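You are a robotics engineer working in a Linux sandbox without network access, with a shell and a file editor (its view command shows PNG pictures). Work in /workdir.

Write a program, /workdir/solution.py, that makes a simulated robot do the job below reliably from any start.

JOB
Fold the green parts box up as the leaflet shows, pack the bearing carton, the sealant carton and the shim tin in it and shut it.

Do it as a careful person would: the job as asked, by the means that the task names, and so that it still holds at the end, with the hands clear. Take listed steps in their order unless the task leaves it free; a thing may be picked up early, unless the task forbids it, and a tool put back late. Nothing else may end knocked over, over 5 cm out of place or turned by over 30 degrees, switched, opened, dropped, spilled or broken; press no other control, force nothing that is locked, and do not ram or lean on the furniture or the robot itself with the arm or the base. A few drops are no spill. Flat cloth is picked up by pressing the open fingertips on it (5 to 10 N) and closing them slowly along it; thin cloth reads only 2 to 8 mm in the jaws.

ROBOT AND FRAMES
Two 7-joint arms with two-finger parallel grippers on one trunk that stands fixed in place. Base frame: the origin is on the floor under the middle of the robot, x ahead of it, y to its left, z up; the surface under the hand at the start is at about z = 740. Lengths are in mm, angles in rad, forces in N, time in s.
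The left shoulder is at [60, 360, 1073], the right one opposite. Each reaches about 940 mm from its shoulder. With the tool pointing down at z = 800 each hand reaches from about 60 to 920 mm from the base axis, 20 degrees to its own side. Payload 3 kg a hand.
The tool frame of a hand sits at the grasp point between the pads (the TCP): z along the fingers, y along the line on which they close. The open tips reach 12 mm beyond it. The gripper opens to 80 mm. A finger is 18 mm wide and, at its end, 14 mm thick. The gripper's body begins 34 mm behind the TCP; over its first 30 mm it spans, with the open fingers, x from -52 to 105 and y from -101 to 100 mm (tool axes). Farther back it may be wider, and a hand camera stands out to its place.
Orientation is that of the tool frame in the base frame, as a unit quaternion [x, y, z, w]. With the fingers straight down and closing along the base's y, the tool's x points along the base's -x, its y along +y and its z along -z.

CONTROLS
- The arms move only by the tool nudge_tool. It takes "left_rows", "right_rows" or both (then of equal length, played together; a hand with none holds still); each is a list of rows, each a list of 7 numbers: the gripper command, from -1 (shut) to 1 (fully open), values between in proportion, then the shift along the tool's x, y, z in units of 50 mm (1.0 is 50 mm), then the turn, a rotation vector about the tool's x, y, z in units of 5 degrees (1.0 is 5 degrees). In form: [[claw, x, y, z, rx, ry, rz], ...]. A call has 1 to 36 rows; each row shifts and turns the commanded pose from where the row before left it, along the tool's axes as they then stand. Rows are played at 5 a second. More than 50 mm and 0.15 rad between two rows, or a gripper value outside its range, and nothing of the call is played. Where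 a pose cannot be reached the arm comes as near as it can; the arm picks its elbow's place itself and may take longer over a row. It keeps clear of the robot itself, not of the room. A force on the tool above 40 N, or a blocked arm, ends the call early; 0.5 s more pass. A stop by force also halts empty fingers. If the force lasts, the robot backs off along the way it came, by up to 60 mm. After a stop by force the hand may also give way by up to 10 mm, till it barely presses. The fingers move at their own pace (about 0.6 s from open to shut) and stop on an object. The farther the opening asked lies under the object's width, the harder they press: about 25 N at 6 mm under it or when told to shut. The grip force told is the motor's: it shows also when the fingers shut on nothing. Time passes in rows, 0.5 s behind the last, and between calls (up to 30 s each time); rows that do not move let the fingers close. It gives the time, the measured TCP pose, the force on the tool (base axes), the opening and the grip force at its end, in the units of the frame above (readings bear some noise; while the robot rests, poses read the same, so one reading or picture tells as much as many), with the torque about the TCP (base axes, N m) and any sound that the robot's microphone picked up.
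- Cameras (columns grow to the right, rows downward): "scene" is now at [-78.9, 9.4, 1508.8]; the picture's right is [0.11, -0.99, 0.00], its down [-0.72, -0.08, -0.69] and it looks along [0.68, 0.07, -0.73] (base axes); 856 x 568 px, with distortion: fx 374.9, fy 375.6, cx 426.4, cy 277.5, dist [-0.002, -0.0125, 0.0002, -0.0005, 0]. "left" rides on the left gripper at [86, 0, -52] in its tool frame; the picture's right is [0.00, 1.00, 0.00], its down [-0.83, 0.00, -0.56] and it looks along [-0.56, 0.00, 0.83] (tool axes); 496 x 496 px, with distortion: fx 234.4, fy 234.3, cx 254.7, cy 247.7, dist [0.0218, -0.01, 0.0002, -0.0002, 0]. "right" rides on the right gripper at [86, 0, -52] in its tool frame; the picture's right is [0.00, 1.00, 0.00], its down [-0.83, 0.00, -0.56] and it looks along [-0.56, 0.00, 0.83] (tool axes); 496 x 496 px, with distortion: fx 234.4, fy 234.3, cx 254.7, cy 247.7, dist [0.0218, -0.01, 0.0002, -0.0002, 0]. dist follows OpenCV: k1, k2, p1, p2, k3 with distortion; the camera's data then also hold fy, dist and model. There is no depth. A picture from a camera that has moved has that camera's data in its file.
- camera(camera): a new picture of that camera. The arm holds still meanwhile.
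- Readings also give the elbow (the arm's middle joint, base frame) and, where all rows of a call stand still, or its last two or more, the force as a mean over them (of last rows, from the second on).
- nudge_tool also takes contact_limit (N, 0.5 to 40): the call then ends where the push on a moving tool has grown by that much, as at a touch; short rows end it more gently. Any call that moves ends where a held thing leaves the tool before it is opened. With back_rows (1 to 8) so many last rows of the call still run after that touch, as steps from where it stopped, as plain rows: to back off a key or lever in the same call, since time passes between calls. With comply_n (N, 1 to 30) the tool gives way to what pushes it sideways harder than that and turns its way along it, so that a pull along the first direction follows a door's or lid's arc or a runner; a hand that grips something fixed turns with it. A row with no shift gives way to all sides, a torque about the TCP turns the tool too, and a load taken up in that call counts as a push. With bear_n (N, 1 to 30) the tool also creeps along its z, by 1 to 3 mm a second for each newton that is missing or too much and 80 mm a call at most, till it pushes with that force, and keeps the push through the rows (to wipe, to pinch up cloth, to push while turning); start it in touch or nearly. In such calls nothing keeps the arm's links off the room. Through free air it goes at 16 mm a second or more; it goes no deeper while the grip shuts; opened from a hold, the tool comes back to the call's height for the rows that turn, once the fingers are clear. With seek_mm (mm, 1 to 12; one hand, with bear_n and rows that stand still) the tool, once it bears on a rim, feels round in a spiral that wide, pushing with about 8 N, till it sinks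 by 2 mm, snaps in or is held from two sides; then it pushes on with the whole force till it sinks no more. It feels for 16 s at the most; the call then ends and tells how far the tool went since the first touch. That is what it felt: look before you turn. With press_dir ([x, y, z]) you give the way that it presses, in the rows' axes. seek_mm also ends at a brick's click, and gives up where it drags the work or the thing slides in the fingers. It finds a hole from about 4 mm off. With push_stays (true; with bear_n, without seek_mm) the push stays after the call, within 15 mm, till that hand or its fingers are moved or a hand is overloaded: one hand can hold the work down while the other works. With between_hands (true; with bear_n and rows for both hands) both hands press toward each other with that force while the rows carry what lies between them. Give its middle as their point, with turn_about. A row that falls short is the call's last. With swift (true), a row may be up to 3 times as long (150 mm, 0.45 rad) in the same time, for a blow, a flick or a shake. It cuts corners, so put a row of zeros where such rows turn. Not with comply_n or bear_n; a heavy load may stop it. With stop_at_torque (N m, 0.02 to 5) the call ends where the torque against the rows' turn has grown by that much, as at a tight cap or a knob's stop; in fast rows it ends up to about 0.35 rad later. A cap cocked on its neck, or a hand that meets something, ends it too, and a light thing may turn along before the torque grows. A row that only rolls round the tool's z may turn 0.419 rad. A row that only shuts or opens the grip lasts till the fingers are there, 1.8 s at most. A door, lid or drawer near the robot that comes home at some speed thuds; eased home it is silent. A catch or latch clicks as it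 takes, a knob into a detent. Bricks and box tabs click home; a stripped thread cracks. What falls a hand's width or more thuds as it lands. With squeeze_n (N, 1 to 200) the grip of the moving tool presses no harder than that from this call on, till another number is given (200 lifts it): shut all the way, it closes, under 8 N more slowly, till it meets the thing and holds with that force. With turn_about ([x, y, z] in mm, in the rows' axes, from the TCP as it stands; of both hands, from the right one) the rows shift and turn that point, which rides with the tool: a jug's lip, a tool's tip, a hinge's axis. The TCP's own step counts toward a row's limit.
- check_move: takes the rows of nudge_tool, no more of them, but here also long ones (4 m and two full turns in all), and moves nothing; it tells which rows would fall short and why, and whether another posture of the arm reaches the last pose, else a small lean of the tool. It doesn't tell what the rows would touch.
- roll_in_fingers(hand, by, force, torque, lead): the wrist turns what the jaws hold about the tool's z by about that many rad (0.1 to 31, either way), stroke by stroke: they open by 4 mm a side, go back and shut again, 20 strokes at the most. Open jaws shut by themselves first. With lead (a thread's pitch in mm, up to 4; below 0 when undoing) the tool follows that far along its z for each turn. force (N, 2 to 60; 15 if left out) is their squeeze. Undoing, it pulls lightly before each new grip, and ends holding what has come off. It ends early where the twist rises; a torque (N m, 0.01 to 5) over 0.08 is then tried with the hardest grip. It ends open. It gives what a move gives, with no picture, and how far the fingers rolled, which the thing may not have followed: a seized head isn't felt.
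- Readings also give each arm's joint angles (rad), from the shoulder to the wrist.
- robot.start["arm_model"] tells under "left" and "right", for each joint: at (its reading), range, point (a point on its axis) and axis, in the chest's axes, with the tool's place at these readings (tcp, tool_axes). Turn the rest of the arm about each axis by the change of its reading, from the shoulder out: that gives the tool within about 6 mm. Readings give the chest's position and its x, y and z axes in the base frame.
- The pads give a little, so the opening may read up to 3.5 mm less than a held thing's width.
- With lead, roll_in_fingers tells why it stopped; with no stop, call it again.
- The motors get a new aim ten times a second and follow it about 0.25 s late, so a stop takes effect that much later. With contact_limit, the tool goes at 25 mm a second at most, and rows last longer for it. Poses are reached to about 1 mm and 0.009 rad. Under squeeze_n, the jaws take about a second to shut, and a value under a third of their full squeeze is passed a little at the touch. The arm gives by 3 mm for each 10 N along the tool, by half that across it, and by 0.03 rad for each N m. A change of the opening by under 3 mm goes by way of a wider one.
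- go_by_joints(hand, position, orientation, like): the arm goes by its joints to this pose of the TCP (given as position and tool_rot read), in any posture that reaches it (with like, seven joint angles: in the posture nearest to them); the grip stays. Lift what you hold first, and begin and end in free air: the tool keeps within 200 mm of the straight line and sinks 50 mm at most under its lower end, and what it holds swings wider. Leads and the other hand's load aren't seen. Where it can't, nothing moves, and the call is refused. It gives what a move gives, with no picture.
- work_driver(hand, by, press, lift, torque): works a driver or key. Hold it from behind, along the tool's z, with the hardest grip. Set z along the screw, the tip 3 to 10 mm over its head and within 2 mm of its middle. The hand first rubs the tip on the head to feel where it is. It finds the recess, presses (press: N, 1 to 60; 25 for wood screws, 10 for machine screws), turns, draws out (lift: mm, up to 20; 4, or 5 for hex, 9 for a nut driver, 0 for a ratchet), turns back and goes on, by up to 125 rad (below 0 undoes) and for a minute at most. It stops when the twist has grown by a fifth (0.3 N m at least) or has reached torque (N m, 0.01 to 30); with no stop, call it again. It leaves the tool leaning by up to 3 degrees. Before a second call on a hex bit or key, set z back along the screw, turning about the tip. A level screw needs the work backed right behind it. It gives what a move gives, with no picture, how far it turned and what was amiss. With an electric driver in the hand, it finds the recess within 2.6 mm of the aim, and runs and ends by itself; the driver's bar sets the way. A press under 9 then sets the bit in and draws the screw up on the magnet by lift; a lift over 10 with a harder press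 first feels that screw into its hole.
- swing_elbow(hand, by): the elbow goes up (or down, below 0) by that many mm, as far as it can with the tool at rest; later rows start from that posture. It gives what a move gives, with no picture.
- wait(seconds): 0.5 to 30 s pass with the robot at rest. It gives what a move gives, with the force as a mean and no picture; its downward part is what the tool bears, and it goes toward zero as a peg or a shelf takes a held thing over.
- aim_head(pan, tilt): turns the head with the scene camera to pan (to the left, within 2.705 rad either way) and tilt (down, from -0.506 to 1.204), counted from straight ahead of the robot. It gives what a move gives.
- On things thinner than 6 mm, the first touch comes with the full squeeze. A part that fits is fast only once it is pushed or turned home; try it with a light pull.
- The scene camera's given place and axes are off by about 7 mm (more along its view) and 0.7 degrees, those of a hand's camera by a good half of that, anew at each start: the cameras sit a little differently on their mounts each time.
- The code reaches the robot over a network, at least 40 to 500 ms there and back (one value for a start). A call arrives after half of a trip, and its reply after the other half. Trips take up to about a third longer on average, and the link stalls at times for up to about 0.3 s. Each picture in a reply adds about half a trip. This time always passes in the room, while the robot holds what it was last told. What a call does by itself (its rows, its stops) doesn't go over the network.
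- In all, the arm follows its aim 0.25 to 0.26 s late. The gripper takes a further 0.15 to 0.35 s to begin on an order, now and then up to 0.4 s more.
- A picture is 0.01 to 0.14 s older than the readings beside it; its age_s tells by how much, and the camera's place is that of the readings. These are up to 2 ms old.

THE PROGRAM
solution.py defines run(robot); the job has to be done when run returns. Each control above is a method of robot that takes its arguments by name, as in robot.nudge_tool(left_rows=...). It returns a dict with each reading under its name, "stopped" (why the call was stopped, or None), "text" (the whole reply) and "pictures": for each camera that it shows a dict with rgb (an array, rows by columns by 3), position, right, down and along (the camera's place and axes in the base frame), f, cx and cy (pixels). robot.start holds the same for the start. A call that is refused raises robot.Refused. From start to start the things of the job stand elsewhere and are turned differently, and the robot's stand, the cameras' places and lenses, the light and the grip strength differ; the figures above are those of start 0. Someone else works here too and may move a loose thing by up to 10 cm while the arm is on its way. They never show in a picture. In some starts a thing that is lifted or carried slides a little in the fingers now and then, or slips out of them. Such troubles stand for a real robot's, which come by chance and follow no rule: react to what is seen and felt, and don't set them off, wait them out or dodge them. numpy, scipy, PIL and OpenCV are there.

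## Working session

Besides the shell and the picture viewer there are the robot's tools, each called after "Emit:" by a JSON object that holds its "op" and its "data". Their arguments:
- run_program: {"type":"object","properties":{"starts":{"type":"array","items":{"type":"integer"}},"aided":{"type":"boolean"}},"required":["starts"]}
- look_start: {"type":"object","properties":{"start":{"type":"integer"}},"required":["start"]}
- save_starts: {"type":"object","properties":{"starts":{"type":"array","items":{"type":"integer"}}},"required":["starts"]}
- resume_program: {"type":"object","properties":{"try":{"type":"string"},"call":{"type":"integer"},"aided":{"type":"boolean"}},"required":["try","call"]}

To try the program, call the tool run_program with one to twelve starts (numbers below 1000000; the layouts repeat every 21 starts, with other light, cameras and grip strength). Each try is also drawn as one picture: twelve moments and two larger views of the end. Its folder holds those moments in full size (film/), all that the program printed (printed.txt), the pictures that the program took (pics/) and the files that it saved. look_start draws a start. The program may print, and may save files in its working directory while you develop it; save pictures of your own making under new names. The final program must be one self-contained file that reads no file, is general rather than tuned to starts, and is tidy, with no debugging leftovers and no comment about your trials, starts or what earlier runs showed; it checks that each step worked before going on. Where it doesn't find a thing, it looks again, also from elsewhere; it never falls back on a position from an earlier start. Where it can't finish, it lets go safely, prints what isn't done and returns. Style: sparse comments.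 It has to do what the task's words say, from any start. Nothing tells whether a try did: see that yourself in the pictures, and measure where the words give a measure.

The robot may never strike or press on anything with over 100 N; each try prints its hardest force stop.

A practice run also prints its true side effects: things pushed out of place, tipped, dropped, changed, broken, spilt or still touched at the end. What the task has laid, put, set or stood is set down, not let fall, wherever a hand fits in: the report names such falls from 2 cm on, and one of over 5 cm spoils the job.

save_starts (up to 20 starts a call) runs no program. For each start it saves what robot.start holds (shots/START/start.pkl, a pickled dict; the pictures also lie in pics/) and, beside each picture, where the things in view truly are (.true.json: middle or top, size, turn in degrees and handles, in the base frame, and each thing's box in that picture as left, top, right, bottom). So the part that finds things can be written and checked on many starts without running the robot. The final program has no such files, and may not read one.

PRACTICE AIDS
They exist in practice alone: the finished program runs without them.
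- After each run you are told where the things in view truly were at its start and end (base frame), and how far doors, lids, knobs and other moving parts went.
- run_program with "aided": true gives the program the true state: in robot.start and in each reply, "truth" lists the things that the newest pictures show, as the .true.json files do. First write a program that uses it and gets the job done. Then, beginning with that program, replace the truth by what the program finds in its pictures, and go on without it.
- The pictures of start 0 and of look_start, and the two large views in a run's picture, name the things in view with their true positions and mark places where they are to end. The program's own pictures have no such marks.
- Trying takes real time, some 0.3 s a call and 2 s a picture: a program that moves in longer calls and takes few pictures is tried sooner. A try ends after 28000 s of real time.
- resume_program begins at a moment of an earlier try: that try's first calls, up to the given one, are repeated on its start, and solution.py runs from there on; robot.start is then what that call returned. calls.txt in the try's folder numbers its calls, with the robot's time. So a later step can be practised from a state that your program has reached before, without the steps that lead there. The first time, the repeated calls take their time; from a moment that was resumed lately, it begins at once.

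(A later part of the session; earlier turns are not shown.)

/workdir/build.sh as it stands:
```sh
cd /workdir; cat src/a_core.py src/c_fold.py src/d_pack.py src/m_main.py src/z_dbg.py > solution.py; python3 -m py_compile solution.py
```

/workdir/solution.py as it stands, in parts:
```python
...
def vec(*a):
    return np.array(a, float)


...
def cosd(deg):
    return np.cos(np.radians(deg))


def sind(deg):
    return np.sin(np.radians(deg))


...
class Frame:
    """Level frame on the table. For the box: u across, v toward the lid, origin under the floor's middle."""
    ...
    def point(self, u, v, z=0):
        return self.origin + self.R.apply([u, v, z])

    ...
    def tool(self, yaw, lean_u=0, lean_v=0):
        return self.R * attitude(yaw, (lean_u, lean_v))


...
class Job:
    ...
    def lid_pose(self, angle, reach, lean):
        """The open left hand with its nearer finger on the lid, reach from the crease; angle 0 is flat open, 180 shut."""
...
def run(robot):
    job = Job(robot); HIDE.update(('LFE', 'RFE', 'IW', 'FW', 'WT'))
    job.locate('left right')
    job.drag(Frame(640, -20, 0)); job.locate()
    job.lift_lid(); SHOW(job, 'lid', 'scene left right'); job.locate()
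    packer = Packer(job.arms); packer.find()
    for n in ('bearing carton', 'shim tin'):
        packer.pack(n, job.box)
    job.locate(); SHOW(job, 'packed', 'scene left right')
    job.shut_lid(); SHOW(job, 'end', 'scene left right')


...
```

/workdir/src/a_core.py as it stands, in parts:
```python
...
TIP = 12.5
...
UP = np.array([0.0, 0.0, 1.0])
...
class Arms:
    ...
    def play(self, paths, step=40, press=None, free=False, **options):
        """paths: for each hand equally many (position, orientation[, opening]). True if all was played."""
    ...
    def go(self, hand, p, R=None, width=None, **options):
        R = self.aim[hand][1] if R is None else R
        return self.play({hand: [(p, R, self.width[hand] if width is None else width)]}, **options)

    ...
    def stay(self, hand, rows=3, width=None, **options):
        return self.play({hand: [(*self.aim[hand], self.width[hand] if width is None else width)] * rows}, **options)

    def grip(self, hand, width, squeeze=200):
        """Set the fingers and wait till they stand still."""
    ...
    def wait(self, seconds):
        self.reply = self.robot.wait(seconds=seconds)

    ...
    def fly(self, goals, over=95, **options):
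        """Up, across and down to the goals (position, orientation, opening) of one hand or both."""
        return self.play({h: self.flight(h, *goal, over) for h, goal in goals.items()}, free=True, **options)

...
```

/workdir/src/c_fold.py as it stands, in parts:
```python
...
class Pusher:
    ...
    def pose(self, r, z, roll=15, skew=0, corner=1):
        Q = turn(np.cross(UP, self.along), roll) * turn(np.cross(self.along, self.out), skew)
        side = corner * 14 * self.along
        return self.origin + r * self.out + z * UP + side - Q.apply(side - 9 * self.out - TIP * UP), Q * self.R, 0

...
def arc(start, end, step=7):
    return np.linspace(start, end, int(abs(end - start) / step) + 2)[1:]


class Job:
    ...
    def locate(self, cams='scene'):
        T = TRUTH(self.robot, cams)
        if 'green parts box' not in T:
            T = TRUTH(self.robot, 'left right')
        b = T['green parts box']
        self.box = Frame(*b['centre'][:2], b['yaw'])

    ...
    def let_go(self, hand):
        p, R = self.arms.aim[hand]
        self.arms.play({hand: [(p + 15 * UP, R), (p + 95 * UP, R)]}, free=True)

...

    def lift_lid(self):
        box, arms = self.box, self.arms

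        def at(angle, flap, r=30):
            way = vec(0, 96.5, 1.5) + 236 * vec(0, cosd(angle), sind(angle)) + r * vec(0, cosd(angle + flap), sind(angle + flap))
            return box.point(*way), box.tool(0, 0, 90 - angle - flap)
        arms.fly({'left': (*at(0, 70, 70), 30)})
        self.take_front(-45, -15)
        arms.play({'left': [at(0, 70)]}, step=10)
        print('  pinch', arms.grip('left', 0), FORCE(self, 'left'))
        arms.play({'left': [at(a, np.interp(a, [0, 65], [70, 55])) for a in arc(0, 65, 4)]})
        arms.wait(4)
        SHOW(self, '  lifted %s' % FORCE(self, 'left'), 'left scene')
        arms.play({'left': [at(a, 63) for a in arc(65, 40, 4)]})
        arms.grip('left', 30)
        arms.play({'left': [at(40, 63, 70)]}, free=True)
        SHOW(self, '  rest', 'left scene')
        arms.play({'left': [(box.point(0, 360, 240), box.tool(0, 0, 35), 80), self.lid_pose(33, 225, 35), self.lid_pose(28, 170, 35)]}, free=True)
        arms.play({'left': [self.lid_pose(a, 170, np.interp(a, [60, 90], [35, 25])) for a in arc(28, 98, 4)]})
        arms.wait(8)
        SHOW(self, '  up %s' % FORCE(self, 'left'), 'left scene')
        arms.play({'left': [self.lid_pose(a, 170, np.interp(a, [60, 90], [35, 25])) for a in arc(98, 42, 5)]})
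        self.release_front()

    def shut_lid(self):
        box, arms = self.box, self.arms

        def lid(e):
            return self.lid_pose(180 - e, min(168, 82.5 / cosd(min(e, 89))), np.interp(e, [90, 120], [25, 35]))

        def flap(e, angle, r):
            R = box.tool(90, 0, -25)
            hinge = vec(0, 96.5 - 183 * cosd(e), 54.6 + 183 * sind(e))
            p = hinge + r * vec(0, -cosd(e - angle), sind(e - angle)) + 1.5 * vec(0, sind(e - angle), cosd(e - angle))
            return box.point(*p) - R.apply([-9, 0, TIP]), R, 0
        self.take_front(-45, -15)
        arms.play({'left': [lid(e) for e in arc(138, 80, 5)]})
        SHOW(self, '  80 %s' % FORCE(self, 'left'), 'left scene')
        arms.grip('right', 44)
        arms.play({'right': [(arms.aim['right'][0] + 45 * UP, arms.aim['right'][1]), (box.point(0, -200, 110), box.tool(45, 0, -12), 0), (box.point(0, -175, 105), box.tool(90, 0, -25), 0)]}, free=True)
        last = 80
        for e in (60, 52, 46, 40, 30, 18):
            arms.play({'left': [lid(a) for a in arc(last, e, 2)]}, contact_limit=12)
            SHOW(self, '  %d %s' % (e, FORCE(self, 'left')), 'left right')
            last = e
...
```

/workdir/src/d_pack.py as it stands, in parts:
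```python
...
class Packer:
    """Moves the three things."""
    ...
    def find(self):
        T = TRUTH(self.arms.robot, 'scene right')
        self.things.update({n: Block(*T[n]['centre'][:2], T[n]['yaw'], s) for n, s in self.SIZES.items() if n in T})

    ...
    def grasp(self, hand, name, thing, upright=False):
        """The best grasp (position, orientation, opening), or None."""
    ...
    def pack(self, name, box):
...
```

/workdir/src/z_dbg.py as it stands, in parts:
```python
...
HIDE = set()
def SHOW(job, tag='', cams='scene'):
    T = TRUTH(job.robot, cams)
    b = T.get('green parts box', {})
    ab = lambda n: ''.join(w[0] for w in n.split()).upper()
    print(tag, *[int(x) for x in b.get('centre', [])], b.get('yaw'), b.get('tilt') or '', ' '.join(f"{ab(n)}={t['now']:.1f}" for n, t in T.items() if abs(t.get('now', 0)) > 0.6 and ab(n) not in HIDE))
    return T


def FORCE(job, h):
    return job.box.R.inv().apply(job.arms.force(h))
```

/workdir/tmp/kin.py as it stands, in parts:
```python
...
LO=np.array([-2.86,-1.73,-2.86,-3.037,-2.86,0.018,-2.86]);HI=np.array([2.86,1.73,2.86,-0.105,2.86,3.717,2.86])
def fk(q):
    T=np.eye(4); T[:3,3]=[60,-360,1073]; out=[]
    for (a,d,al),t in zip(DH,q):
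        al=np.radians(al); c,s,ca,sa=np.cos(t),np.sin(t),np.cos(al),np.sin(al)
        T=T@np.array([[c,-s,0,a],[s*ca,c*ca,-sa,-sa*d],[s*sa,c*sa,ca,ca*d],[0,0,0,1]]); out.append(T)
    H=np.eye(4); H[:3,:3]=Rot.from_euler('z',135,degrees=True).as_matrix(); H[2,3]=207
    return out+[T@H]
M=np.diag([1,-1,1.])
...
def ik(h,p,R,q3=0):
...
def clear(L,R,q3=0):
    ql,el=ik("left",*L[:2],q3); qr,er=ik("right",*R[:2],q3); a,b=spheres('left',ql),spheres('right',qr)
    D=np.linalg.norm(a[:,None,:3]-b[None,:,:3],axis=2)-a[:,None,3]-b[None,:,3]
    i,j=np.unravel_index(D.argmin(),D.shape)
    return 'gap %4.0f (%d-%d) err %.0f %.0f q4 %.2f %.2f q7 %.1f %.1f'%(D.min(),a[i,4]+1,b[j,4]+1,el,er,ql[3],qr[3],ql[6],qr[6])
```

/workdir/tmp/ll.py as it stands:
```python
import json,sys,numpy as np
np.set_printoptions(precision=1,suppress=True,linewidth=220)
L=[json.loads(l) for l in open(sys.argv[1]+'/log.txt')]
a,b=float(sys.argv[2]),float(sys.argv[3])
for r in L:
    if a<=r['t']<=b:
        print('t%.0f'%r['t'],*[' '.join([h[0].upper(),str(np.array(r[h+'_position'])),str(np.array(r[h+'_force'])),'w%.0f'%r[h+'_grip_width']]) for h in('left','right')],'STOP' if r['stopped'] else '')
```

Emit:
{"op": "resume_program", "data": {"try": "030_start10", "call": 262, "aided": true}}

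```text
start 10: the program ran to its end; ended at 774 s after 111 calls; force stops 0; side effects: none; picture: runs/031_start10/film.png
truly, at the start (base frame, mm): green parts box middle [645.0, 199.0, 741.0], turned -2.0 degrees; bearing carton middle [709.0, -209.0, 749.0], turned -118.0 degrees; green parts box inside top [645.0, 200.0, 743.0], turned -2.0 degrees; sealant carton middle [870.0, -15.0, 750.0], turned 166.0 degrees; shim tin middle [820.0, -253.0, 749.0], turned -165.0 degrees; green parts box left side middle [527.0, 203.0, 741.0], turned to -0.0 degrees (shut 90.0, open 0.0); green parts box left back ear middle [532.0, 325.0, 741.0], turned to 0.0 degrees (shut 90.0, open 0.0); green parts box left front ear middle [523.0, 81.0, 741.0], turned to -0.0 degrees (shut 90.0, open 0.0); green parts box back wall middle [650.0, 322.0, 741.0], turned to -0.0 degrees (shut 90.0, open 0.0); green parts box front wall middle [641.0, 76.0, 741.0], turned to -0.0 degrees (shut 90.0, open 0.0); green parts box left lid wing middle [546.0, 447.0, 741.0], turned to 0.0 degrees (shut 90.0, open 0.0); green parts box wall top middle [640.0, 46.0, 741.0], turned to -0.0 degrees (shut 90.0, open 0.0); green parts box inner wall middle [639.0, 16.0, 741.0], turned to -0.0 degrees (shut 90.0, open 0.0); green parts box lid middle [654.0, 440.0, 741.0], turned to 0.0 degrees (shut 90.0, open 0.0); green parts box right side middle [763.0, 195.0, 741.0], turned to 0.0 degrees (shut 90.0, open 0.0); green parts box right back ear middle [768.0, 317.0, 741.0], turned to 0.0 degrees (shut 90.0, open 0.0)
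truly, at the end (base frame, mm): green parts box middle [642.0, -20.0, 741.0], turned -1.0 degrees; bearing carton middle [614.0, 9.0, 752.0], turned -91.0 degrees; green parts box inside top [642.0, -18.0, 743.0], turned -1.0 degrees; sealant carton middle [870.0, -15.0, 750.0], turned 166.0 degrees; shim tin middle [902.0, -218.0, 749.0], turned -165.0 degrees; green parts box wall top middle [640.0, -113.0, 796.0], turned to 72.5 degrees (shut 90.0, open 0.0); green parts box front wall middle [640.0, -117.0, 768.0], turned to 89.8 degrees (shut 90.0, open 0.0); green parts box inner wall middle [640.0, -110.0, 770.0], turned to 106.4 degrees (shut 90.0, open 0.0); green parts box left front ear middle [578.0, -113.0, 769.0], turned to 89.6 degrees (shut 90.0, open 0.0); green parts box left back ear middle [580.0, 78.0, 769.0], turned to 82.1 degrees (shut 90.0, open 0.0); green parts box right back ear middle [706.0, 76.0, 769.0], turned to 83.5 degrees (shut 90.0, open 0.0); green parts box back wall middle [643.0, 103.0, 742.0], turned to 1.5 degrees (shut 90.0, open 0.0); green parts box lid middle [644.0, 195.0, 808.0], turned to 43.5 degrees (shut 90.0, open 0.0); green parts box left lid wing middle [553.0, 184.0, 825.0], turned to 78.5 degrees (shut 90.0, open 0.0); green parts box right lid wing middle [734.0, 181.0, 825.0], turned to 82.1 degrees (shut 90.0, open 0.0); green parts box left side middle [549.0, -19.0, 768.0], turned to 88.5 degrees (shut 90.0, open 0.0)
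truly, parts that move: green parts box left side turns from 90 (shut) to 0 (open) degrees: -0 at the start, -0 to 88.8 on the way, 88.5 at the end; green parts box left back ear turns from 90 (shut) to 0 (open) degrees: 0 at the start, 0 to 83.5 on the way, 82.1 at the end; green parts box left front ear turns from 90 (shut) to 0 (open) degrees: -0 at the start, -0 to 89.6 on the way, 89.6 at the end; green parts box back wall turns from 90 (shut) to 0 (open) degrees: -0 at the start, -0.2 to 33.3 on the way, 1.5 at the end; green parts box front wall turns from 90 (shut) to 0 (open) degrees: -0 at the start, -0 to 90.5 on the way, 89.8 at the end; green parts box left lid wing turns from 90 (shut) to 0 (open) degrees: 0 at the start, 0 to 133.4 on the way, 78.5 at the end; green parts box wall top turns from 90 (shut) to 0 (open) degrees: -0 at the start, -0 to 79.4 on the way, 72.5 at the end; green parts box inner wall turns from 90 (shut) to 0 (open) degrees: -0 at the start, -0 to 106.8 on the way, 106.4 at the end
  pinch 2.3 [-0.6 -1.   0.3]
  lifted [ 0.3  0.7 -0.9] 640 -18 746 0.0 2 LF=48.0 LS=88.6 L=36.6 RLW=82.2 LLW=78.6 RS=88.6 LBE=83.5 BW=33.3 RBE=83.5
  rest 640 -19 742 0.0  LS=88.6 LF=60.0 RS=88.6 L=11.9 RLW=82.2 LLW=78.6 LBE=82.3 RBE=83.6 BW=8.4
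  up [-1.4  1.5  9.3] 640 -20 742 0.0  LF=100.9 LS=88.6 L=79.7 RLW=82.1 LLW=78.6 RS=88.6 LBE=82.3
lid 640 -19 741 0.0  LF=63.2 L=34.6 LS=88.6 RLW=82.1 LLW=78.6 RS=88.6 LBE=82.2 BW=1.6 RBE=83.6
bearing carton True 51.6
  weight [ 0.  -0.7 -0.9]
  down True [-0.1  0.2 -0.7] [-0.4  0.6  0.3]
shim tin False 0.1
  weight [0.4 0.4 0.9]
  down False [-0.4  0.5 -2.8] [ 0.  -0.4 -0.4]
packed 640 -19 741 0.0  LF=63.0 LS=88.6 L=34.6 RS=88.6 RLW=82.1 LLW=78.6 LBE=82.2 RBE=83.6
  80 [-4.8  2.1 15.4] 640 -20 742 0.0  LF=93.4 LS=88.6 L=82.4 RLW=82.1 LLW=78.5 RS=88.6 LBE=82.2
  60 [-1.8 -0.5  7.2] 641 -20 741 0.0  LF=94.9 L=92.9 RLW=82.1 LLW=78.5 RBE=83.5 LBE=82.2 LS=88.6
  52 [ 0.  -0.6  1.8] 642 -20 741 -1.0  LF=109.5 L=79.3 RLW=82.1 LLW=78.5 RBE=83.5 LBE=82.2 BW=4.5
  46 [0.7 0.5 4.1] 642 -20 741 -1.0  LF=118.4 L=81.7 RLW=82.1 LLW=78.5 RBE=83.5 LBE=82.2
  40 [0.1 1.1 3.1] 641 -20 741 -1.0  LF=100.7 L=75.4 RLW=82.1 LLW=78.5 RBE=83.5 LBE=82.1
  30 [-0.1  0.  -1. ] 642 -20 741 -1.0  LBE=82.1 RBE=83.5 BW=1.5 LS=88.5 RS=88.6 L=43.5 LLW=78.5
  18 [-0.2 -0.6 -0.9] 642 -20 741 -1.0  LBE=82.1 RBE=83.5 BW=1.5 LS=88.5 RS=88.6 L=43.5 LLW=78.5
  flap [-0.2  0.2 -0.2] [-0.6 -0.2  0.5] 642 -20 741 -1.0  LBE=82.1 RBE=83.5 BW=1.5 LS=88.5 RS=88.6 L=43.5 LLW=78.5
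  in [0.7 0.1 0.5] [-0.2 -0.1 -0.6] 642 -20 741 -1.0  LBE=82.1 RBE=83.5 BW=1.5 LS=88.5 RS=88.6 L=43.5 LLW=78.5
  free [-0.5 -1.   0.4] 642 -20 741 -1.0  LBE=82.1 RBE=83.5 BW=1.5 LS=88.5 RS=88.6 L=43.5 LLW=78.5
  shut [-0.7 -0.5  0.1] 642 -20 741 -1.0  BW=1.5 LBE=82.1 RBE=83.5 LS=88.5 RS=88.6 L=43.5 LLW=78.5
  off 642 -20 741 -1.0  LBE=82.1 RBE=83.5 BW=1.5 L=43.5 LLW=78.5 RLW=82.1 LS=88.5
end 642 -20 741 -1.0  LBE=82.1 RBE=83.5 BW=1.5 L=43.5 LLW=78.5 RLW=82.1 LS=88.5
```

```bash
cd /workdir
cat > tmp/k2.py <<'E'
import sys; sys.path[:0]=['.','tmp']
from solution import *
from kin import clear
class J(Job):
    def __init__(s): s.box=Frame(640,-20,0)
j=J(); b=j.box
for lean in (-10,-15,-20):
  R=b.tool(90,0,lean); pin=(b.point(0,-62,54.5)-R.apply([20,0,-34]),R)
  def at(angle, flap, r=30,yaw=0):
    way = vec(0, 96.5, 1.5) + 236 * vec(0, cosd(angle), sind(angle)) + r * vec(0, cosd(angle + flap), sind(angle + flap))
    return b.point(*way), b.tool(yaw, 0, 90 - angle - flap)
  for yaw in (0,-180):
    for a,f in ((80,50),(100,48),(100,35)): print(lean,yaw,a,f,clear(at(a,f,yaw=yaw),pin))
  print(clear(j.lid_pose(100,170,25),pin))
E
python3 tmp/k2.py; python3 - <<'E'
import cv2
im=cv2.imread('runs/031_start10/film.png'); print(im.shape)
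E
ls runs/031_start10/pics | grep png | tr '\n' ' '
```

```text
-10 0 80 50 gap   -6 (5-5) err 0 0 q4 -1.46 -1.81 q7 1.5 -0.6
-10 0 100 48 gap  -63 (8-6) err 0 0 q4 -0.67 -1.81 q7 1.4 -0.6
-10 0 100 35 gap  -66 (8-6) err 0 0 q4 -1.01 -1.81 q7 1.5 -0.6
-10 -180 80 50 gap   -6 (5-5) err 0 0 q4 -1.46 -1.81 q7 -1.6 -0.6
-10 -180 100 48 gap  -63 (8-6) err 0 0 q4 -0.67 -1.81 q7 -1.7 -0.6
-10 -180 100 35 gap  -66 (8-6) err 0 0 q4 -1.01 -1.81 q7 -1.6 -0.6
gap   63 (8-5) err 0 0 q4 -1.97 -1.81 q7 0.7 -0.6
-15 0 80 50 gap  -16 (5-5) err 0 0 q4 -1.46 -1.82 q7 1.5 -0.8
-15 0 100 48 gap  -65 (8-6) err 0 0 q4 -0.67 -1.82 q7 1.4 -0.8
-15 0 100 35 gap  -62 (5-5) err 0 0 q4 -1.01 -1.82 q7 1.5 -0.8
-15 -180 80 50 gap  -16 (5-5) err 0 0 q4 -1.46 -1.82 q7 -1.6 -0.8
-15 -180 100 48 gap  -66 (7-6) err 0 0 q4 -0.67 -1.82 q7 -1.7 -0.8
-15 -180 100 35 gap  -62 (5-5) err 0 0 q4 -1.01 -1.82 q7 -1.6 -0.8
gap   54 (8-5) err 0 0 q4 -1.97 -1.82 q7 0.7 -0.8
-20 0 80 50 gap  -26 (5-5) err 0 0 q4 -1.46 -1.82 q7 1.5 -0.9
-20 0 100 48 gap  -53 (8-6) err 0 0 q4 -0.67 -1.82 q7 1.4 -0.9
-20 0 100 35 gap  -70 (5-5) err 0 0 q4 -1.01 -1.82 q7 1.5 -0.9
-20 -180 80 50 gap  -26 (5-5) err 0 0 q4 -1.46 -1.82 q7 -1.6 -0.9
-20 -180 100 48 gap  -60 (7-6) err 0 0 q4 -0.67 -1.82 q7 -1.7 -0.9
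-20 -180 100 35 gap  -70 (5-5) err 0 0 q4 -1.01 -1.82 q7 -1.6 -0.9
gap   46 (8-5) err 0 0 q4 -1.97 -1.82 q7 0.7 -0.9
(1000, 1280, 3)
309_left.png 310_right.png 317_scene.png 327_left.png 328_scene.png 332_left.png 333_scene.png 337_left.png 338_scene.png 342_scene.png 343_left.png 344_right.png 345_scene.png 346_scene.png 347_right.png 370_scene.png 371_scene.png 372_left.png 373_right.png 378_left.png 379_scene.png 383_left.png 384_right.png 386_left.png 387_right.png 389_left.png 390_right.png 392_left.png 393_right.png 395_left.png 396_right.png 398_left.png 399_right.png 401_left.png 402_right.png 404_left.png 405_right.png 408_left.png 409_right.png 411_left.png 412_right.png 415_left.png 416_right.png 417_scene.png 419_scene.png 420_left.png 421_right.png 
```

```bash
cd /workdir; cat > tmp/k2.py <<'E'
import sys; sys.path[:0]=['.','tmp']
from solution import *
from kin import clear,ik
for bx in (640,680):
  b=Frame(bx,-20,0)
  R=b.tool(90,0,-15); pin=(b.point(0,-65,54.5)-R.apply([20,0,-34]),R)
  def at(angle, flap, r=30,yaw=0):
    way = vec(0, 96.5, 1.5) + 233 * vec(0, cosd(angle), sind(angle)) + r * vec(0, cosd(angle + flap), sind(angle + flap))
    return b.point(*way), b.tool(yaw, 0, 90 - angle - flap)
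  for a,f in ((55,50),(60,50),(65,50)): print(a,f,clear(at(a,f),pin))
  for lean in (40,50):
    Q=b.tool(-180,-lean)
    for a,r in((10,80),(90,48)):
      C=b.point(-92.5,96.5+r*cosd(a),1.5+r*sind(a))
      p=C-Q.apply([9,14,2.5]); print(lean,a,Q.apply([9,14,0]),clear((p,Q),pin),ik('left',p,Q)[0].round(2).tolist())
E
python3 tmp/k2.py
```

```text
55 50 gap   89 (8-5) err 0 0 q4 -1.92 -1.83 q7 1.3 -0.8
60 50 gap   70 (8-5) err 0 0 q4 -1.85 -1.83 q7 1.4 -0.8
65 50 gap   52 (8-5) err 0 0 q4 -1.77 -1.83 q7 1.4 -0.8
40 10 [  6.9 -14.    5.8] gap  125 (8-8) err 0 0 q4 -2.25 -1.83 q7 0.5 -0.8 [0.38, 0.55, -0.0, -2.25, -2.49, 2.74, 0.47]
40 90 [  6.9 -14.    5.8] gap   52 (8-8) err 0 0 q4 -2.21 -1.83 q7 0.2 -0.8 [0.5, 0.51, -0.0, -2.21, -2.14, 2.76, 0.22]
50 10 [  5.8 -14.    6.9] gap  128 (8-8) err 0 0 q4 -2.33 -1.83 q7 0.6 -0.8 [0.43, 0.55, -0.0, -2.33, -2.57, 2.5, 0.6]
50 90 [  5.8 -14.    6.9] gap   55 (8-8) err 0 0 q4 -2.26 -1.83 q7 0.4 -0.8 [0.57, 0.51, -0.0, -2.26, -2.3, 2.56, 0.42]
55 50 gap   93 (8-5) err 0 0 q4 -1.75 -1.66 q7 1.2 -0.7
60 50 gap   74 (8-5) err 0 0 q4 -1.68 -1.66 q7 1.3 -0.7
65 50 gap   56 (8-5) err 0 0 q4 -1.60 -1.66 q7 1.4 -0.7
40 10 [  6.9 -14.    5.8] gap  125 (8-8) err 0 0 q4 -2.13 -1.66 q7 0.4 -0.7 [0.34, 0.61, -0.0, -2.13, -2.46, 2.8, 0.39]
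40 90 [  6.9 -14.    5.8] gap   52 (8-8) err 0 0 q4 -2.09 -1.66 q7 0.1 -0.7 [0.46, 0.58, -0.0, -2.09, -2.1, 2.81, 0.13]
50 10 [  5.8 -14.    6.9] gap  128 (8-8) err 0 0 q4 -2.21 -1.66 q7 0.6 -0.7 [0.39, 0.61, -0.0, -2.21, -2.58, 2.56, 0.56]
50 90 [  5.8 -14.    6.9] gap   55 (8-8) err 0 0 q4 -2.14 -1.66 q7 0.4 -0.7 [0.52, 0.57, -0.0, -2.14, -2.3, 2.61, 0.37]
```

```bash
cd /workdir; cat >> tmp/kin.py <<'E'
def follow(h,poses,q=None,free=False):
    out=[]
    if q is None: q=ik(h,*poses[0][:2])[0]
    for p,R,*_ in poses:
        Rm=R.as_matrix(); p=np.array(p,float)
        if h=='left': p=M@p; Rm=M@Rm@M
        q0=q.copy()
        def f(q):
            T=fk(q)[-1]
            return np.r_[T[:3,3]-p,300*Rot.from_matrix(Rm.T@T[:3,:3]).as_rotvec(),(0.3*(q-q0) if free else 3*q[2:3])]
        r=least_squares(f,q,bounds=(LO,HI)); q=r.x; out.append((q,np.linalg.norm(r.fun[:6])))
    return out
E
cat > tmp/k2.py <<'E'
import sys; sys.path[:0]=['.','tmp']
from solution import *
from kin import clear,ik,follow
for bx,by,yaw in ((640,-20,0),(700,-20,0),(680,0,-20)):
  b=Frame(bx,by,yaw); print(bx,by,yaw)
  for free in (False,True):
    P=[]
    for lean in range(0,55,5):
      Q=b.tool(-180,-lean); C=b.point(-92.5,96.5+70,25); P.append((C-Q.apply([9,14,2.5]),Q))
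    for k,(q,e) in list(enumerate(follow('left',P,free=free)))[4::2]: print(free,5*k,q.round(2).tolist(),round(e))
E
python3 tmp/k2.py
```

```text
640 -20 0
False 20 [0.26, 0.55, -0.0, -2.25, -1.55, 3.05, -0.56] 0
False 30 [0.32, 0.55, -0.0, -2.2, -2.17, 2.95, 0.11] 0
False 40 [0.39, 0.53, -0.0, -2.25, -2.44, 2.75, 0.43] 0
False 50 [0.45, 0.53, -0.0, -2.33, -2.54, 2.52, 0.58] 0
True 20 [0.77, 0.57, -0.33, -2.46, -0.01, 3.31, -1.82] 0
True 30 [0.94, 0.67, -0.43, -2.49, 0.11, 3.55, -1.81] 0
True 40 [1.24, 0.87, -0.7, -2.5, 0.0, 3.72, -1.48] 6
True 50 [1.56, 1.16, -0.91, -2.48, 0.0, 3.72, -1.12] 30
700 -20 0
False 20 [0.24, 0.62, -0.0, -2.15, -1.19, 3.05, -0.94] 0
False 30 [0.26, 0.64, -0.0, -2.05, -1.97, 3.0, -0.15] 0
False 40 [0.33, 0.63, -0.0, -2.07, -2.38, 2.84, 0.31] 0
False 50 [0.38, 0.62, -0.0, -2.14, -2.54, 2.61, 0.51] 0
True 20 [0.64, 0.63, -0.26, -2.28, -0.05, 3.21, -1.85] 0
True 30 [0.82, 0.72, -0.4, -2.32, 0.04, 3.45, -1.83] 0
True 40 [0.94, 0.84, -0.47, -2.34, 0.17, 3.68, -1.82] 0
True 50 [1.33, 1.12, -0.85, -2.32, 0.0, 3.72, -1.28] 21
680 0 -20
False 20 [0.28, 0.67, 0.04, -2.15, 0.46, 3.17, -2.86] 0
False 30 [0.2, 0.72, -0.0, -2.22, -0.23, 3.46, -2.26] 0
False 40 [0.08, 0.8, 0.16, -2.24, -0.02, 3.72, -2.53] 1
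False 50 [-0.12, 0.85, 0.35, -2.19, -0.0, 3.72, -2.7] 46
True 20 [0.19, 0.67, 0.06, -2.17, 0.02, 3.19, -2.49] 0
True 30 [0.14, 0.72, 0.11, -2.23, -0.01, 3.46, -2.49] 0
True 40 [0.07, 0.8, 0.18, -2.24, -0.0, 3.72, -2.56] 1
True 50 [-0.12, 0.85, 0.36, -2.19, -0.0, 3.72, -2.7] 46
```

```bash
cd /workdir; sed -n 262,276p runs/031_start10/calls.txt | tr '\n' ';'; python3 tmp/ll.py runs/031_start10 550 575
python3 - <<'E'
s=open('src/c_fold.py').read()
i=s.index('    def lift_lid(self):'); j=s.index('    def shut_lid(self):')
s=s[:i]+'''    def hold_tray(self):
        """Press the tray down with the right palm across both side walls."""
        arms, R = self.arms, self.box.tool(90, 0, -15)
        p = self.box.point(0, -62, 54.5) - R.apply([20, 0, -34])
        arms.fly({'right': (p + 10 * UP, R, 0)})
        arms.go('right', p + 3 * UP, step=3)
        arms.stay('right', 9, press=-UP, bear_n=24, push_stays=True)
        print('  palm', FORCE(self, 'right'), arms.pose('right')[0] - p)

    def lift_lid(self):
        """Lift the lid by its flap, kept taut so that the back wall's crease gives and not the lid's."""
        box, arms = self.box, self.arms

        def at(angle, flap, r=30):
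            span = np.interp(angle, [0, 25, 70], [236, 235.5, 234.5])
            way = vec(0, 96.5, 1.5) + span * vec(0, cosd(angle), sind(angle)) + r * vec(0, cosd(angle + flap), sind(angle + flap))
            return box.point(*way), box.tool(0, 0, 90 - angle - flap)
        arms.fly({'left': (*at(0, 70, 70), 30)})
        self.hold_tray()
        arms.play({'left': [at(0, 70)]}, step=10)
        print('  pinch', arms.grip('left', 0), FORCE(self, 'left'))
        last = 0
        for top in (20, 45, 68):
            arms.play({'left': [at(a, np.interp(a, [0, 68], [70, 52])) for a in arc(last, top, 4)]})
            SHOW(self, '  lifted %s' % FORCE(self, 'left'), 'left scene')
            last = top
        arms.wait(6)
        arms.play({'left': [at(a, np.interp(a, [45, 68], [65, 52])) for a in arc(68, 42, 4)]})
        arms.grip('left', 30)
        arms.play({'left': [at(42, 65, 75)]}, free=True)
        SHOW(self, '  rest', 'left scene')

    def raise_back(self):
        box, arms = self.box, self.arms

        def at(v, lean, rise=0):
            R = box.tool(-90, 0, lean)
            return box.point(0, v, 114 * sind(lean) - 46.5 * cosd(lean) + 10 + rise) - R.apply([-9, 0, TIP]), R, 0

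        def on_wall(angle):
            lean = np.clip(135 - angle, 44, 70)
            return at(98 + (114 * sind(lean) - 46.5 * cosd(lean) + 8.5) / np.tan(np.radians(angle)), lean)
        arms.play({'left': [(box.point(0, 340, 250), box.tool(-45, 0, 20), 0), at(360, 55, 80), at(345, 70)]}, free=True)
        for v in (280, 230, 190):
            arms.play({'left': [at(v, 70)]}, step=12)
            SHOW(self, '  %d %s' % (v, FORCE(self, 'left')), 'left scene')
        arms.play({'left': [on_wall(65)]}, step=12)
        SHOW(self, '  65 %s' % FORCE(self, 'left'), 'left scene')
        arms.play({'left': [on_wall(a) for a in arc(65, 92, 2)]}, contact_limit=8)
        arms.wait(10)
        SHOW(self, '  up %s' % FORCE(self, 'left'), 'left scene')
        arms.play({'left': [on_wall(a) for a in arc(92, 65, 5)] + [at(345, 70), at(360, 55, 80)]}, step=15, free=True)
        arms.play({'left': [(box.point(0, 360, 200), box.tool(-45, 0, 40), 80), self.lid_pose(30, 240, 40)]}, free=True)
        self.let_go('right')

'''+s[j:]
s=s.replace("arms.play({'left': [lid(e) for e in arc(138, 80, 5)]})","arms.play({'left': [lid(e) for e in arc(155, 110, 5)]})\n        SHOW(self, '  110 %s' % FORCE(self, 'left'), 'left scene')\n        arms.play({'left': [lid(e) for e in arc(110, 80, 5)]})")
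s=s.replace("np.interp(e, [90, 120], [25, 35]))","np.interp(e, [90, 135], [25, 40]))")
open('src/c_fold.py','w').write(s)
E
cat > src/m_main.py <<'E'


def run(robot):
    job = Job(robot); HIDE.update(('LFE', 'RFE', 'IW', 'FW', 'WT', 'LS', 'RS', 'LLW', 'RLW', 'LBE', 'RBE'))
    job.locate('left right')
    job.lift_lid(); job.locate()
    job.raise_back(); SHOW(job, 'lid', 'scene left right'); job.locate()
    packer = Packer(job.arms); packer.find()
    for n in ('bearing carton', 'shim tin'):
        packer.find()
        if packer.grasp('right', n, packer.things[n], True): packer.pack(n, job.box)
    HIDE.difference_update(('LLW', 'RLW'))
    job.locate(); SHOW(job, 'packed', 'scene left right')
    job.shut_lid(); SHOW(job, 'end', 'scene left right')
E
sh build.sh
```

```text
262 553.4 s nudge_tool;263 553.8 s camera;264 554.3 s camera;265 557.9 s nudge_tool;266 560.0 s nudge_tool;267 561.6 s nudge_tool;268 563.6 s nudge_tool;269 565.6 s nudge_tool;270 567.1 s nudge_tool;271 567.4 s camera;272 571.4 s nudge_tool;273 573.5 s nudge_tool;274 575.5 s nudge_tool;275 577.2 s nudge_tool;276 579.1 s nudge_tool;t558 L [619.9 323.9 843.2] [-0.2  0.2  0.4] w0 R [ 699.9 -131.6  774.9] [ 0.   0.3 -0.1] w36 
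t560 L [619.8 323.8 843.2] [-0.1 -0.7  0.1] w0 R [ 700.  -131.6  774.9] [ 0.3 -0.3  0.1] w9 
t562 L [619.8 323.8 843.2] [-0.4  0.1  0.3] w0 R [ 699.9 -131.6  774.9] [-0.4 -0.2 -0.6] w9 
t564 L [619.5 323.9 843.3] [-1.1  0.8 -0.9] w0 R [ 637.4 -111.5  775.2] [-1.3  0.4  3. ] w9 
t566 L [619.7 323.9 843.3] [-0.6  0.3  0.6] w0 R [ 637.3 -112.3  774.1] [0.1 0.1 0.4] w50 
t567 L [619.6 323.8 843.4] [-0.1  0.3 -0.1] w0 R [ 637.8 -114.1  854.6] [0.7 0.3 0.8] w50 
t571 L [640.  337.  808.1] [0.7 0.1 0.8] w30 R [ 637.8 -113.7  854.5] [-0.1  0.4  0.5] w50 
t574 L [640.1 337.5 807.4] [-0.8  0.6 -0.1] w30 R [ 595.2 -111.6  777.2] [0.2 0.3 0.5] w36 
```

Emit:
{"op": "resume_program", "data": {"try": "031_start10", "call": 270, "aided": true}}

```text
start 10: the program ran to its end; ended at 801 s after 131 calls; force stops 2, the hardest at 46 N; side effects: none; picture: runs/032_start10/film.png
truly, at the start (base frame, mm): green parts box middle [645.0, 199.0, 741.0], turned -2.0 degrees; bearing carton middle [709.0, -209.0, 749.0], turned -118.0 degrees; green parts box inside top [645.0, 200.0, 743.0], turned -2.0 degrees; sealant carton middle [870.0, -15.0, 750.0], turned 166.0 degrees; shim tin middle [820.0, -253.0, 749.0], turned -165.0 degrees; green parts box left side middle [527.0, 203.0, 741.0], turned to -0.0 degrees (shut 90.0, open 0.0); green parts box left back ear middle [532.0, 325.0, 741.0], turned to 0.0 degrees (shut 90.0, open 0.0); green parts box left front ear middle [523.0, 81.0, 741.0], turned to -0.0 degrees (shut 90.0, open 0.0); green parts box back wall middle [650.0, 322.0, 741.0], turned to -0.0 degrees (shut 90.0, open 0.0); green parts box front wall middle [641.0, 76.0, 741.0], turned to -0.0 degrees (shut 90.0, open 0.0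); green parts box left lid wing middle [546.0, 447.0, 741.0], turned to 0.0 degrees (shut 90.0, open 0.0); green parts box wall top middle [640.0, 46.0, 741.0], turned to -0.0 degrees (shut 90.0, open 0.0); green parts box inner wall middle [639.0, 16.0, 741.0], turned to -0.0 degrees (shut 90.0, open 0.0); green parts box lid middle [654.0, 440.0, 741.0], turned to 0.0 degrees (shut 90.0, open 0.0); green parts box right side middle [763.0, 195.0, 741.0], turned to 0.0 degrees (shut 90.0, open 0.0); green parts box right back ear middle [768.0, 317.0, 741.0], turned to 0.0 degrees (shut 90.0, open 0.0)
truly, at the end (base frame, mm): green parts box middle [632.0, -49.0, 741.0], turned 1.0 degrees; bearing carton middle [603.0, -20.0, 752.0], turned -89.0 degrees; green parts box inside top [632.0, -47.0, 743.0], turned 1.0 degrees; sealant carton middle [870.0, -15.0, 750.0], turned 166.0 degrees; shim tin middle [604.0, -85.0, 752.0], turned -135.0 degrees; green parts box wall top middle [633.0, -142.0, 796.0], turned to 73.7 degrees (shut 90.0, open 0.0); green parts box front wall middle [633.0, -145.0, 768.0], turned to 89.7 degrees (shut 90.0, open 0.0); green parts box inner wall middle [633.0, -138.0, 770.0], turned to 105.3 degrees (shut 90.0, open 0.0); green parts box left front ear middle [570.0, -143.0, 769.0], turned to 89.6 degrees (shut 90.0, open 0.0); green parts box left back ear middle [567.0, 48.0, 769.0], turned to 81.8 degrees (shut 90.0, open 0.0); green parts box right back ear middle [693.0, 49.0, 769.0], turned to 83.5 degrees (shut 90.0, open 0.0); green parts box back wall middle [629.0, 75.0, 742.0], turned to 0.7 degrees (shut 90.0, open 0.0); green parts box left side middle [539.0, -50.0, 768.0], turned to 88.6 degrees (shut 90.0,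 open 0.0); green parts box right side middle [724.0, -47.0, 768.0], turned to 88.6 degrees (shut 90.0, open 0.0); green parts box lid middle [628.0, 192.0, 748.0], turned to 2.9 degrees (shut 90.0, open 0.0); green parts box right lid wing middle [720.0, 196.0, 768.0], turned to 74.0 degrees (shut 90.0, open 0.0)
truly, parts that move: green parts box left side turns from 90 (shut) to 0 (open) degrees: -0 at the start, -0 to 89.1 on the way, 88.6 at the end; green parts box left back ear turns from 90 (shut) to 0 (open) degrees: 0 at the start, 0 to 82.4 on the way, 81.8 at the end; green parts box left front ear turns from 90 (shut) to 0 (open) degrees: -0 at the start, -0 to 89.9 on the way, 89.6 at the end; green parts box back wall turns from 90 (shut) to 0 (open) degrees: -0 at the start, -0.1 to 18.4 on the way, 0.7 at the end; green parts box front wall turns from 90 (shut) to 0 (open) degrees: -0 at the start, -0 to 90.5 on the way, 89.7 at the end; green parts box left lid wing turns from 90 (shut) to 0 (open) degrees: 0 at the start, 0 to 78.6 on the way, 66.6 at the end; green parts box wall top turns from 90 (shut) to 0 (open) degrees: -0 at the start, -0 to 77.5 on the way, 73.7 at the end; green parts box inner wall turns from 90 (shut) to 0 (open) degrees: -0 at the start, -0 to 105.5 on the way, 105.3 at the end
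  palm [-8.  -4.1 26.2] [ 1.3 -0.3 -3.1]
  pinch 2.7 [0.8 2.8 0. ]
  lifted [2.7 0.2 0.1] 641 -19 741 0.0  LF=62.2 L=10.7
  lifted [-0.6  1.4 -0.1] 641 -18 741 0.0  LF=55.2 L=13.3
  lifted [1.1 0.7 1.2] 641 -18 741 0.0  LF=49.3 L=12.4
  rest 641 -18 741 0.0  LF=64.1 BW=18.4 L=-0.8
  280 [-0.4  0.3  0.8] 642 -19 741 0.0  LF=72.2 L=-2.5
  230 [0.3 9.7 6. ] 642 -19 741 0.0  LF=124.7 L=10.6
  ! stopped in row 4 (left hand): the force on the tool passed its limit at 40 N (the readings are from after the stop); the commanded pose is now the measured one
  190 [0.3 1.  0.1] 641 -30 741 -1.0  L=7.1 LF=73.7
  65 [-0.6 24.1  8. ] 642 -70 742 -1.0  L=18.6 LF=78.1
  up [-0.5  6.4  1.8] 643 -73 741 -1.0  L=12.5 LF=81.4
  ! stopped in row 5 (left hand): the force on the tool passed its limit at 46 N (the readings are from after the stop); the commanded pose is now the measured one
lid 631 -50 741 1.0  LF=70.1 BW=4.2 L=5.0
bearing carton True 51.5
  weight [ 0.1 -0.3 -2.3]
  down True [ 0.4 -0.9 -0.4] [-0.1 -0.2 -0.3]
shim tin True 51.9
  weight [ 0.4  0.4 -1.7]
  down True [0.8 0.6 0. ] [-0.7 -0.4 -0.5]
packed 631 -50 741 1.0  LF=70.0 BW=4.2
  110 [-0.9  3.7  1.8] 632 -49 741 1.0  LF=110.4 L=16.3 RLW=74.0 LLW=66.6
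  80 [ 0.4 -0.7 -0.1] 632 -49 742 1.0  L=2.8 RLW=74.0
  60 [ 0.5 -0.4  0.2] 632 -49 741 1.0  BW=0.7 L=2.9 RLW=74.0
  52 [0.7 0.1 0.5] 632 -49 741 1.0  BW=0.7 L=2.9 RLW=74.0
  46 [-0.  -0.5 -0.6] 632 -49 741 1.0  BW=0.7 L=2.9 RLW=74.0
  40 [0.6 0.4 0.4] 632 -49 741 1.0  BW=0.7 L=2.9 RLW=74.0
  30 [-0.2 -0.5 -0.6] 632 -49 741 1.0  BW=0.7 L=2.9 RLW=74.0
  18 [-0.1 -0.6  0.3] 632 -49 741 1.0  BW=0.7 L=2.9 RLW=74.0
  flap [ 0.3 -0.7 -0.8] [-0.9  0.4  0. ] 632 -49 741 1.0  BW=0.7 L=2.9 RLW=74.0
  in [0.  0.3 0.8] [-0.  -0.5  0.8] 632 -49 741 1.0  BW=0.7 L=2.9 RLW=74.0
  free [0.4 0.4 0.8] 632 -49 741 1.0  BW=0.7 L=2.9 RLW=74.0
  shut [-0.1 -0.5  0.5] 632 -49 741 1.0  BW=0.7 L=2.9 RLW=74.0
  off 632 -49 741 1.0  BW=0.7 L=2.9 RLW=74.0
end 632 -49 741 1.0  BW=0.7 L=2.9 RLW=74.0
```

```bash
cd /workdir
python3 tmp/ll.py runs/032_start10 585 610; sed -n 284,297p runs/032_start10/calls.txt | tr '\n' ';'
python3 - <<'E'
s=open('src/c_fold.py').read()
i=s.index('    def raise_back(self):'); j=s.index('    def shut_lid(self):')
s=s[:i]+'''    def raise_back(self):
        """Push the lid up from under its end, then slide down it and press the back wall upright."""
        box, arms = self.box, self.arms

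        def at(angle, r=None):
            lean = np.interp(angle, [15, 45, 58, 66, 90], [42, 55, 70, 70, 45])
            if r is None:
                low = (114 * sind(lean) - 46.5 * cosd(lean) + 9) / sind(angle)
                r = np.interp(angle, [48, 66], [224, low])
            R = box.tool(-90, 0, lean)
            normal = box.way(0, sind(angle), -cosd(angle))
            mount = R.apply([-46, 0, -58.5])
            spare = max(0, -mount @ normal) * np.interp(r + mount @ box.way(0, cosd(angle), sind(angle)), [236, 270], [1, 0])
            return box.point(0, 96.5 + r * cosd(angle), 1.5 + r * sind(angle)) + (1.5 + spare) * normal - R.apply([-9, 0, TIP]), R, 0
        arms.play({'left': [(box.point(0, 370, 230), box.tool(-45, 0, 20), 0), at(25, 300), at(12, 275), at(13.5)]}, free=True)
        last = 13.5
        for top in (35, 48, 58, 66, 80):
            arms.play({'left': [at(a) for a in arc(last, top, 2)]}, contact_limit=8)
            SHOW(self, '  %d %s' % (top, FORCE(self, 'left')), 'left scene')
            last = top
        arms.play({'left': [at(a) for a in arc(80, 92, 1)]}, contact_limit=8)
        arms.wait(10)
        SHOW(self, '  up %s' % FORCE(self, 'left'), 'left scene')
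        arms.play({'left': [at(a) for a in arc(92, 20, 3)] + [at(20, 280)]}, free=True)
        arms.play({'left': [(box.point(0, 390, 150), box.tool(-45, 0, 35), 80), self.lid_pose(20, 240, 35)]}, free=True)
        self.let_go('right')

'''+s[j:]
s=s.replace("arc(155, 110, 5)","arc(165, 110, 5)").replace("np.interp(e, [90, 135], [25, 40]))","np.interp(e, [90, 135], [25, 35]))").replace("min(168, 82.5","min(171, 82.5")
open('src/c_fold.py','w').write(s)
s=open('src/m_main.py').read()
s=s.replace("    job.lift_lid(); job.locate()\n","")
open('src/m_main.py','w').write(s)
E
sh build.sh
```

```text
t585 L [639.4 323.8 770.2] [0.8 2.8 0. ] w3 R [641.7 -53.1 763.7] [-6.1 -3.2 23.1] w0 
t587 L [638.6 301.7 852.4] [2.7 0.2 0.1] w3 R [641.8 -52.9 763.7] [-5.1 -2.8 21.4] w0 
t591 L [638.4 238.5 936.3] [-0.6  1.4 -0.1] w3 R [642.  -52.9 763.3] [-3.7 -1.3 24.2] w0 
t594 L [638.  150.5 985.8] [1.1 0.7 1.2] w3 R [642.1 -52.6 763.3] [-2.6 -0.3 22.8] w0 
t604 L [638.1 243.  929.6] [0.5 0.7 1.3] w3 R [642.4 -52.7 763.3] [-2.4 -0.6 23.1] w0 
t606 L [638.3 243.3 928.8] [ 0.5  0.2 -0.2] w30 R [642.7 -52.5 763.4] [-3.  -0.2 23.1] w0 
t607 L [637.7 231.  971.7] [ 0.1 -0.3  0.4] w30 R [642.7 -52.4 763.4] [-2.2  0.6 22.8] w0 
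284 591.2 s camera;285 591.7 s camera;286 594.0 s nudge_tool;287 594.3 s camera;288 594.8 s camera;289 601.8 s wait;290 604.1 s nudge_tool;291 606.2 s nudge_tool;292 607.4 s nudge_tool;293 607.7 s camera;294 608.3 s camera;295 608.9 s camera;296 613.7 s nudge_tool;297 615.7 s nudge_tool;
```

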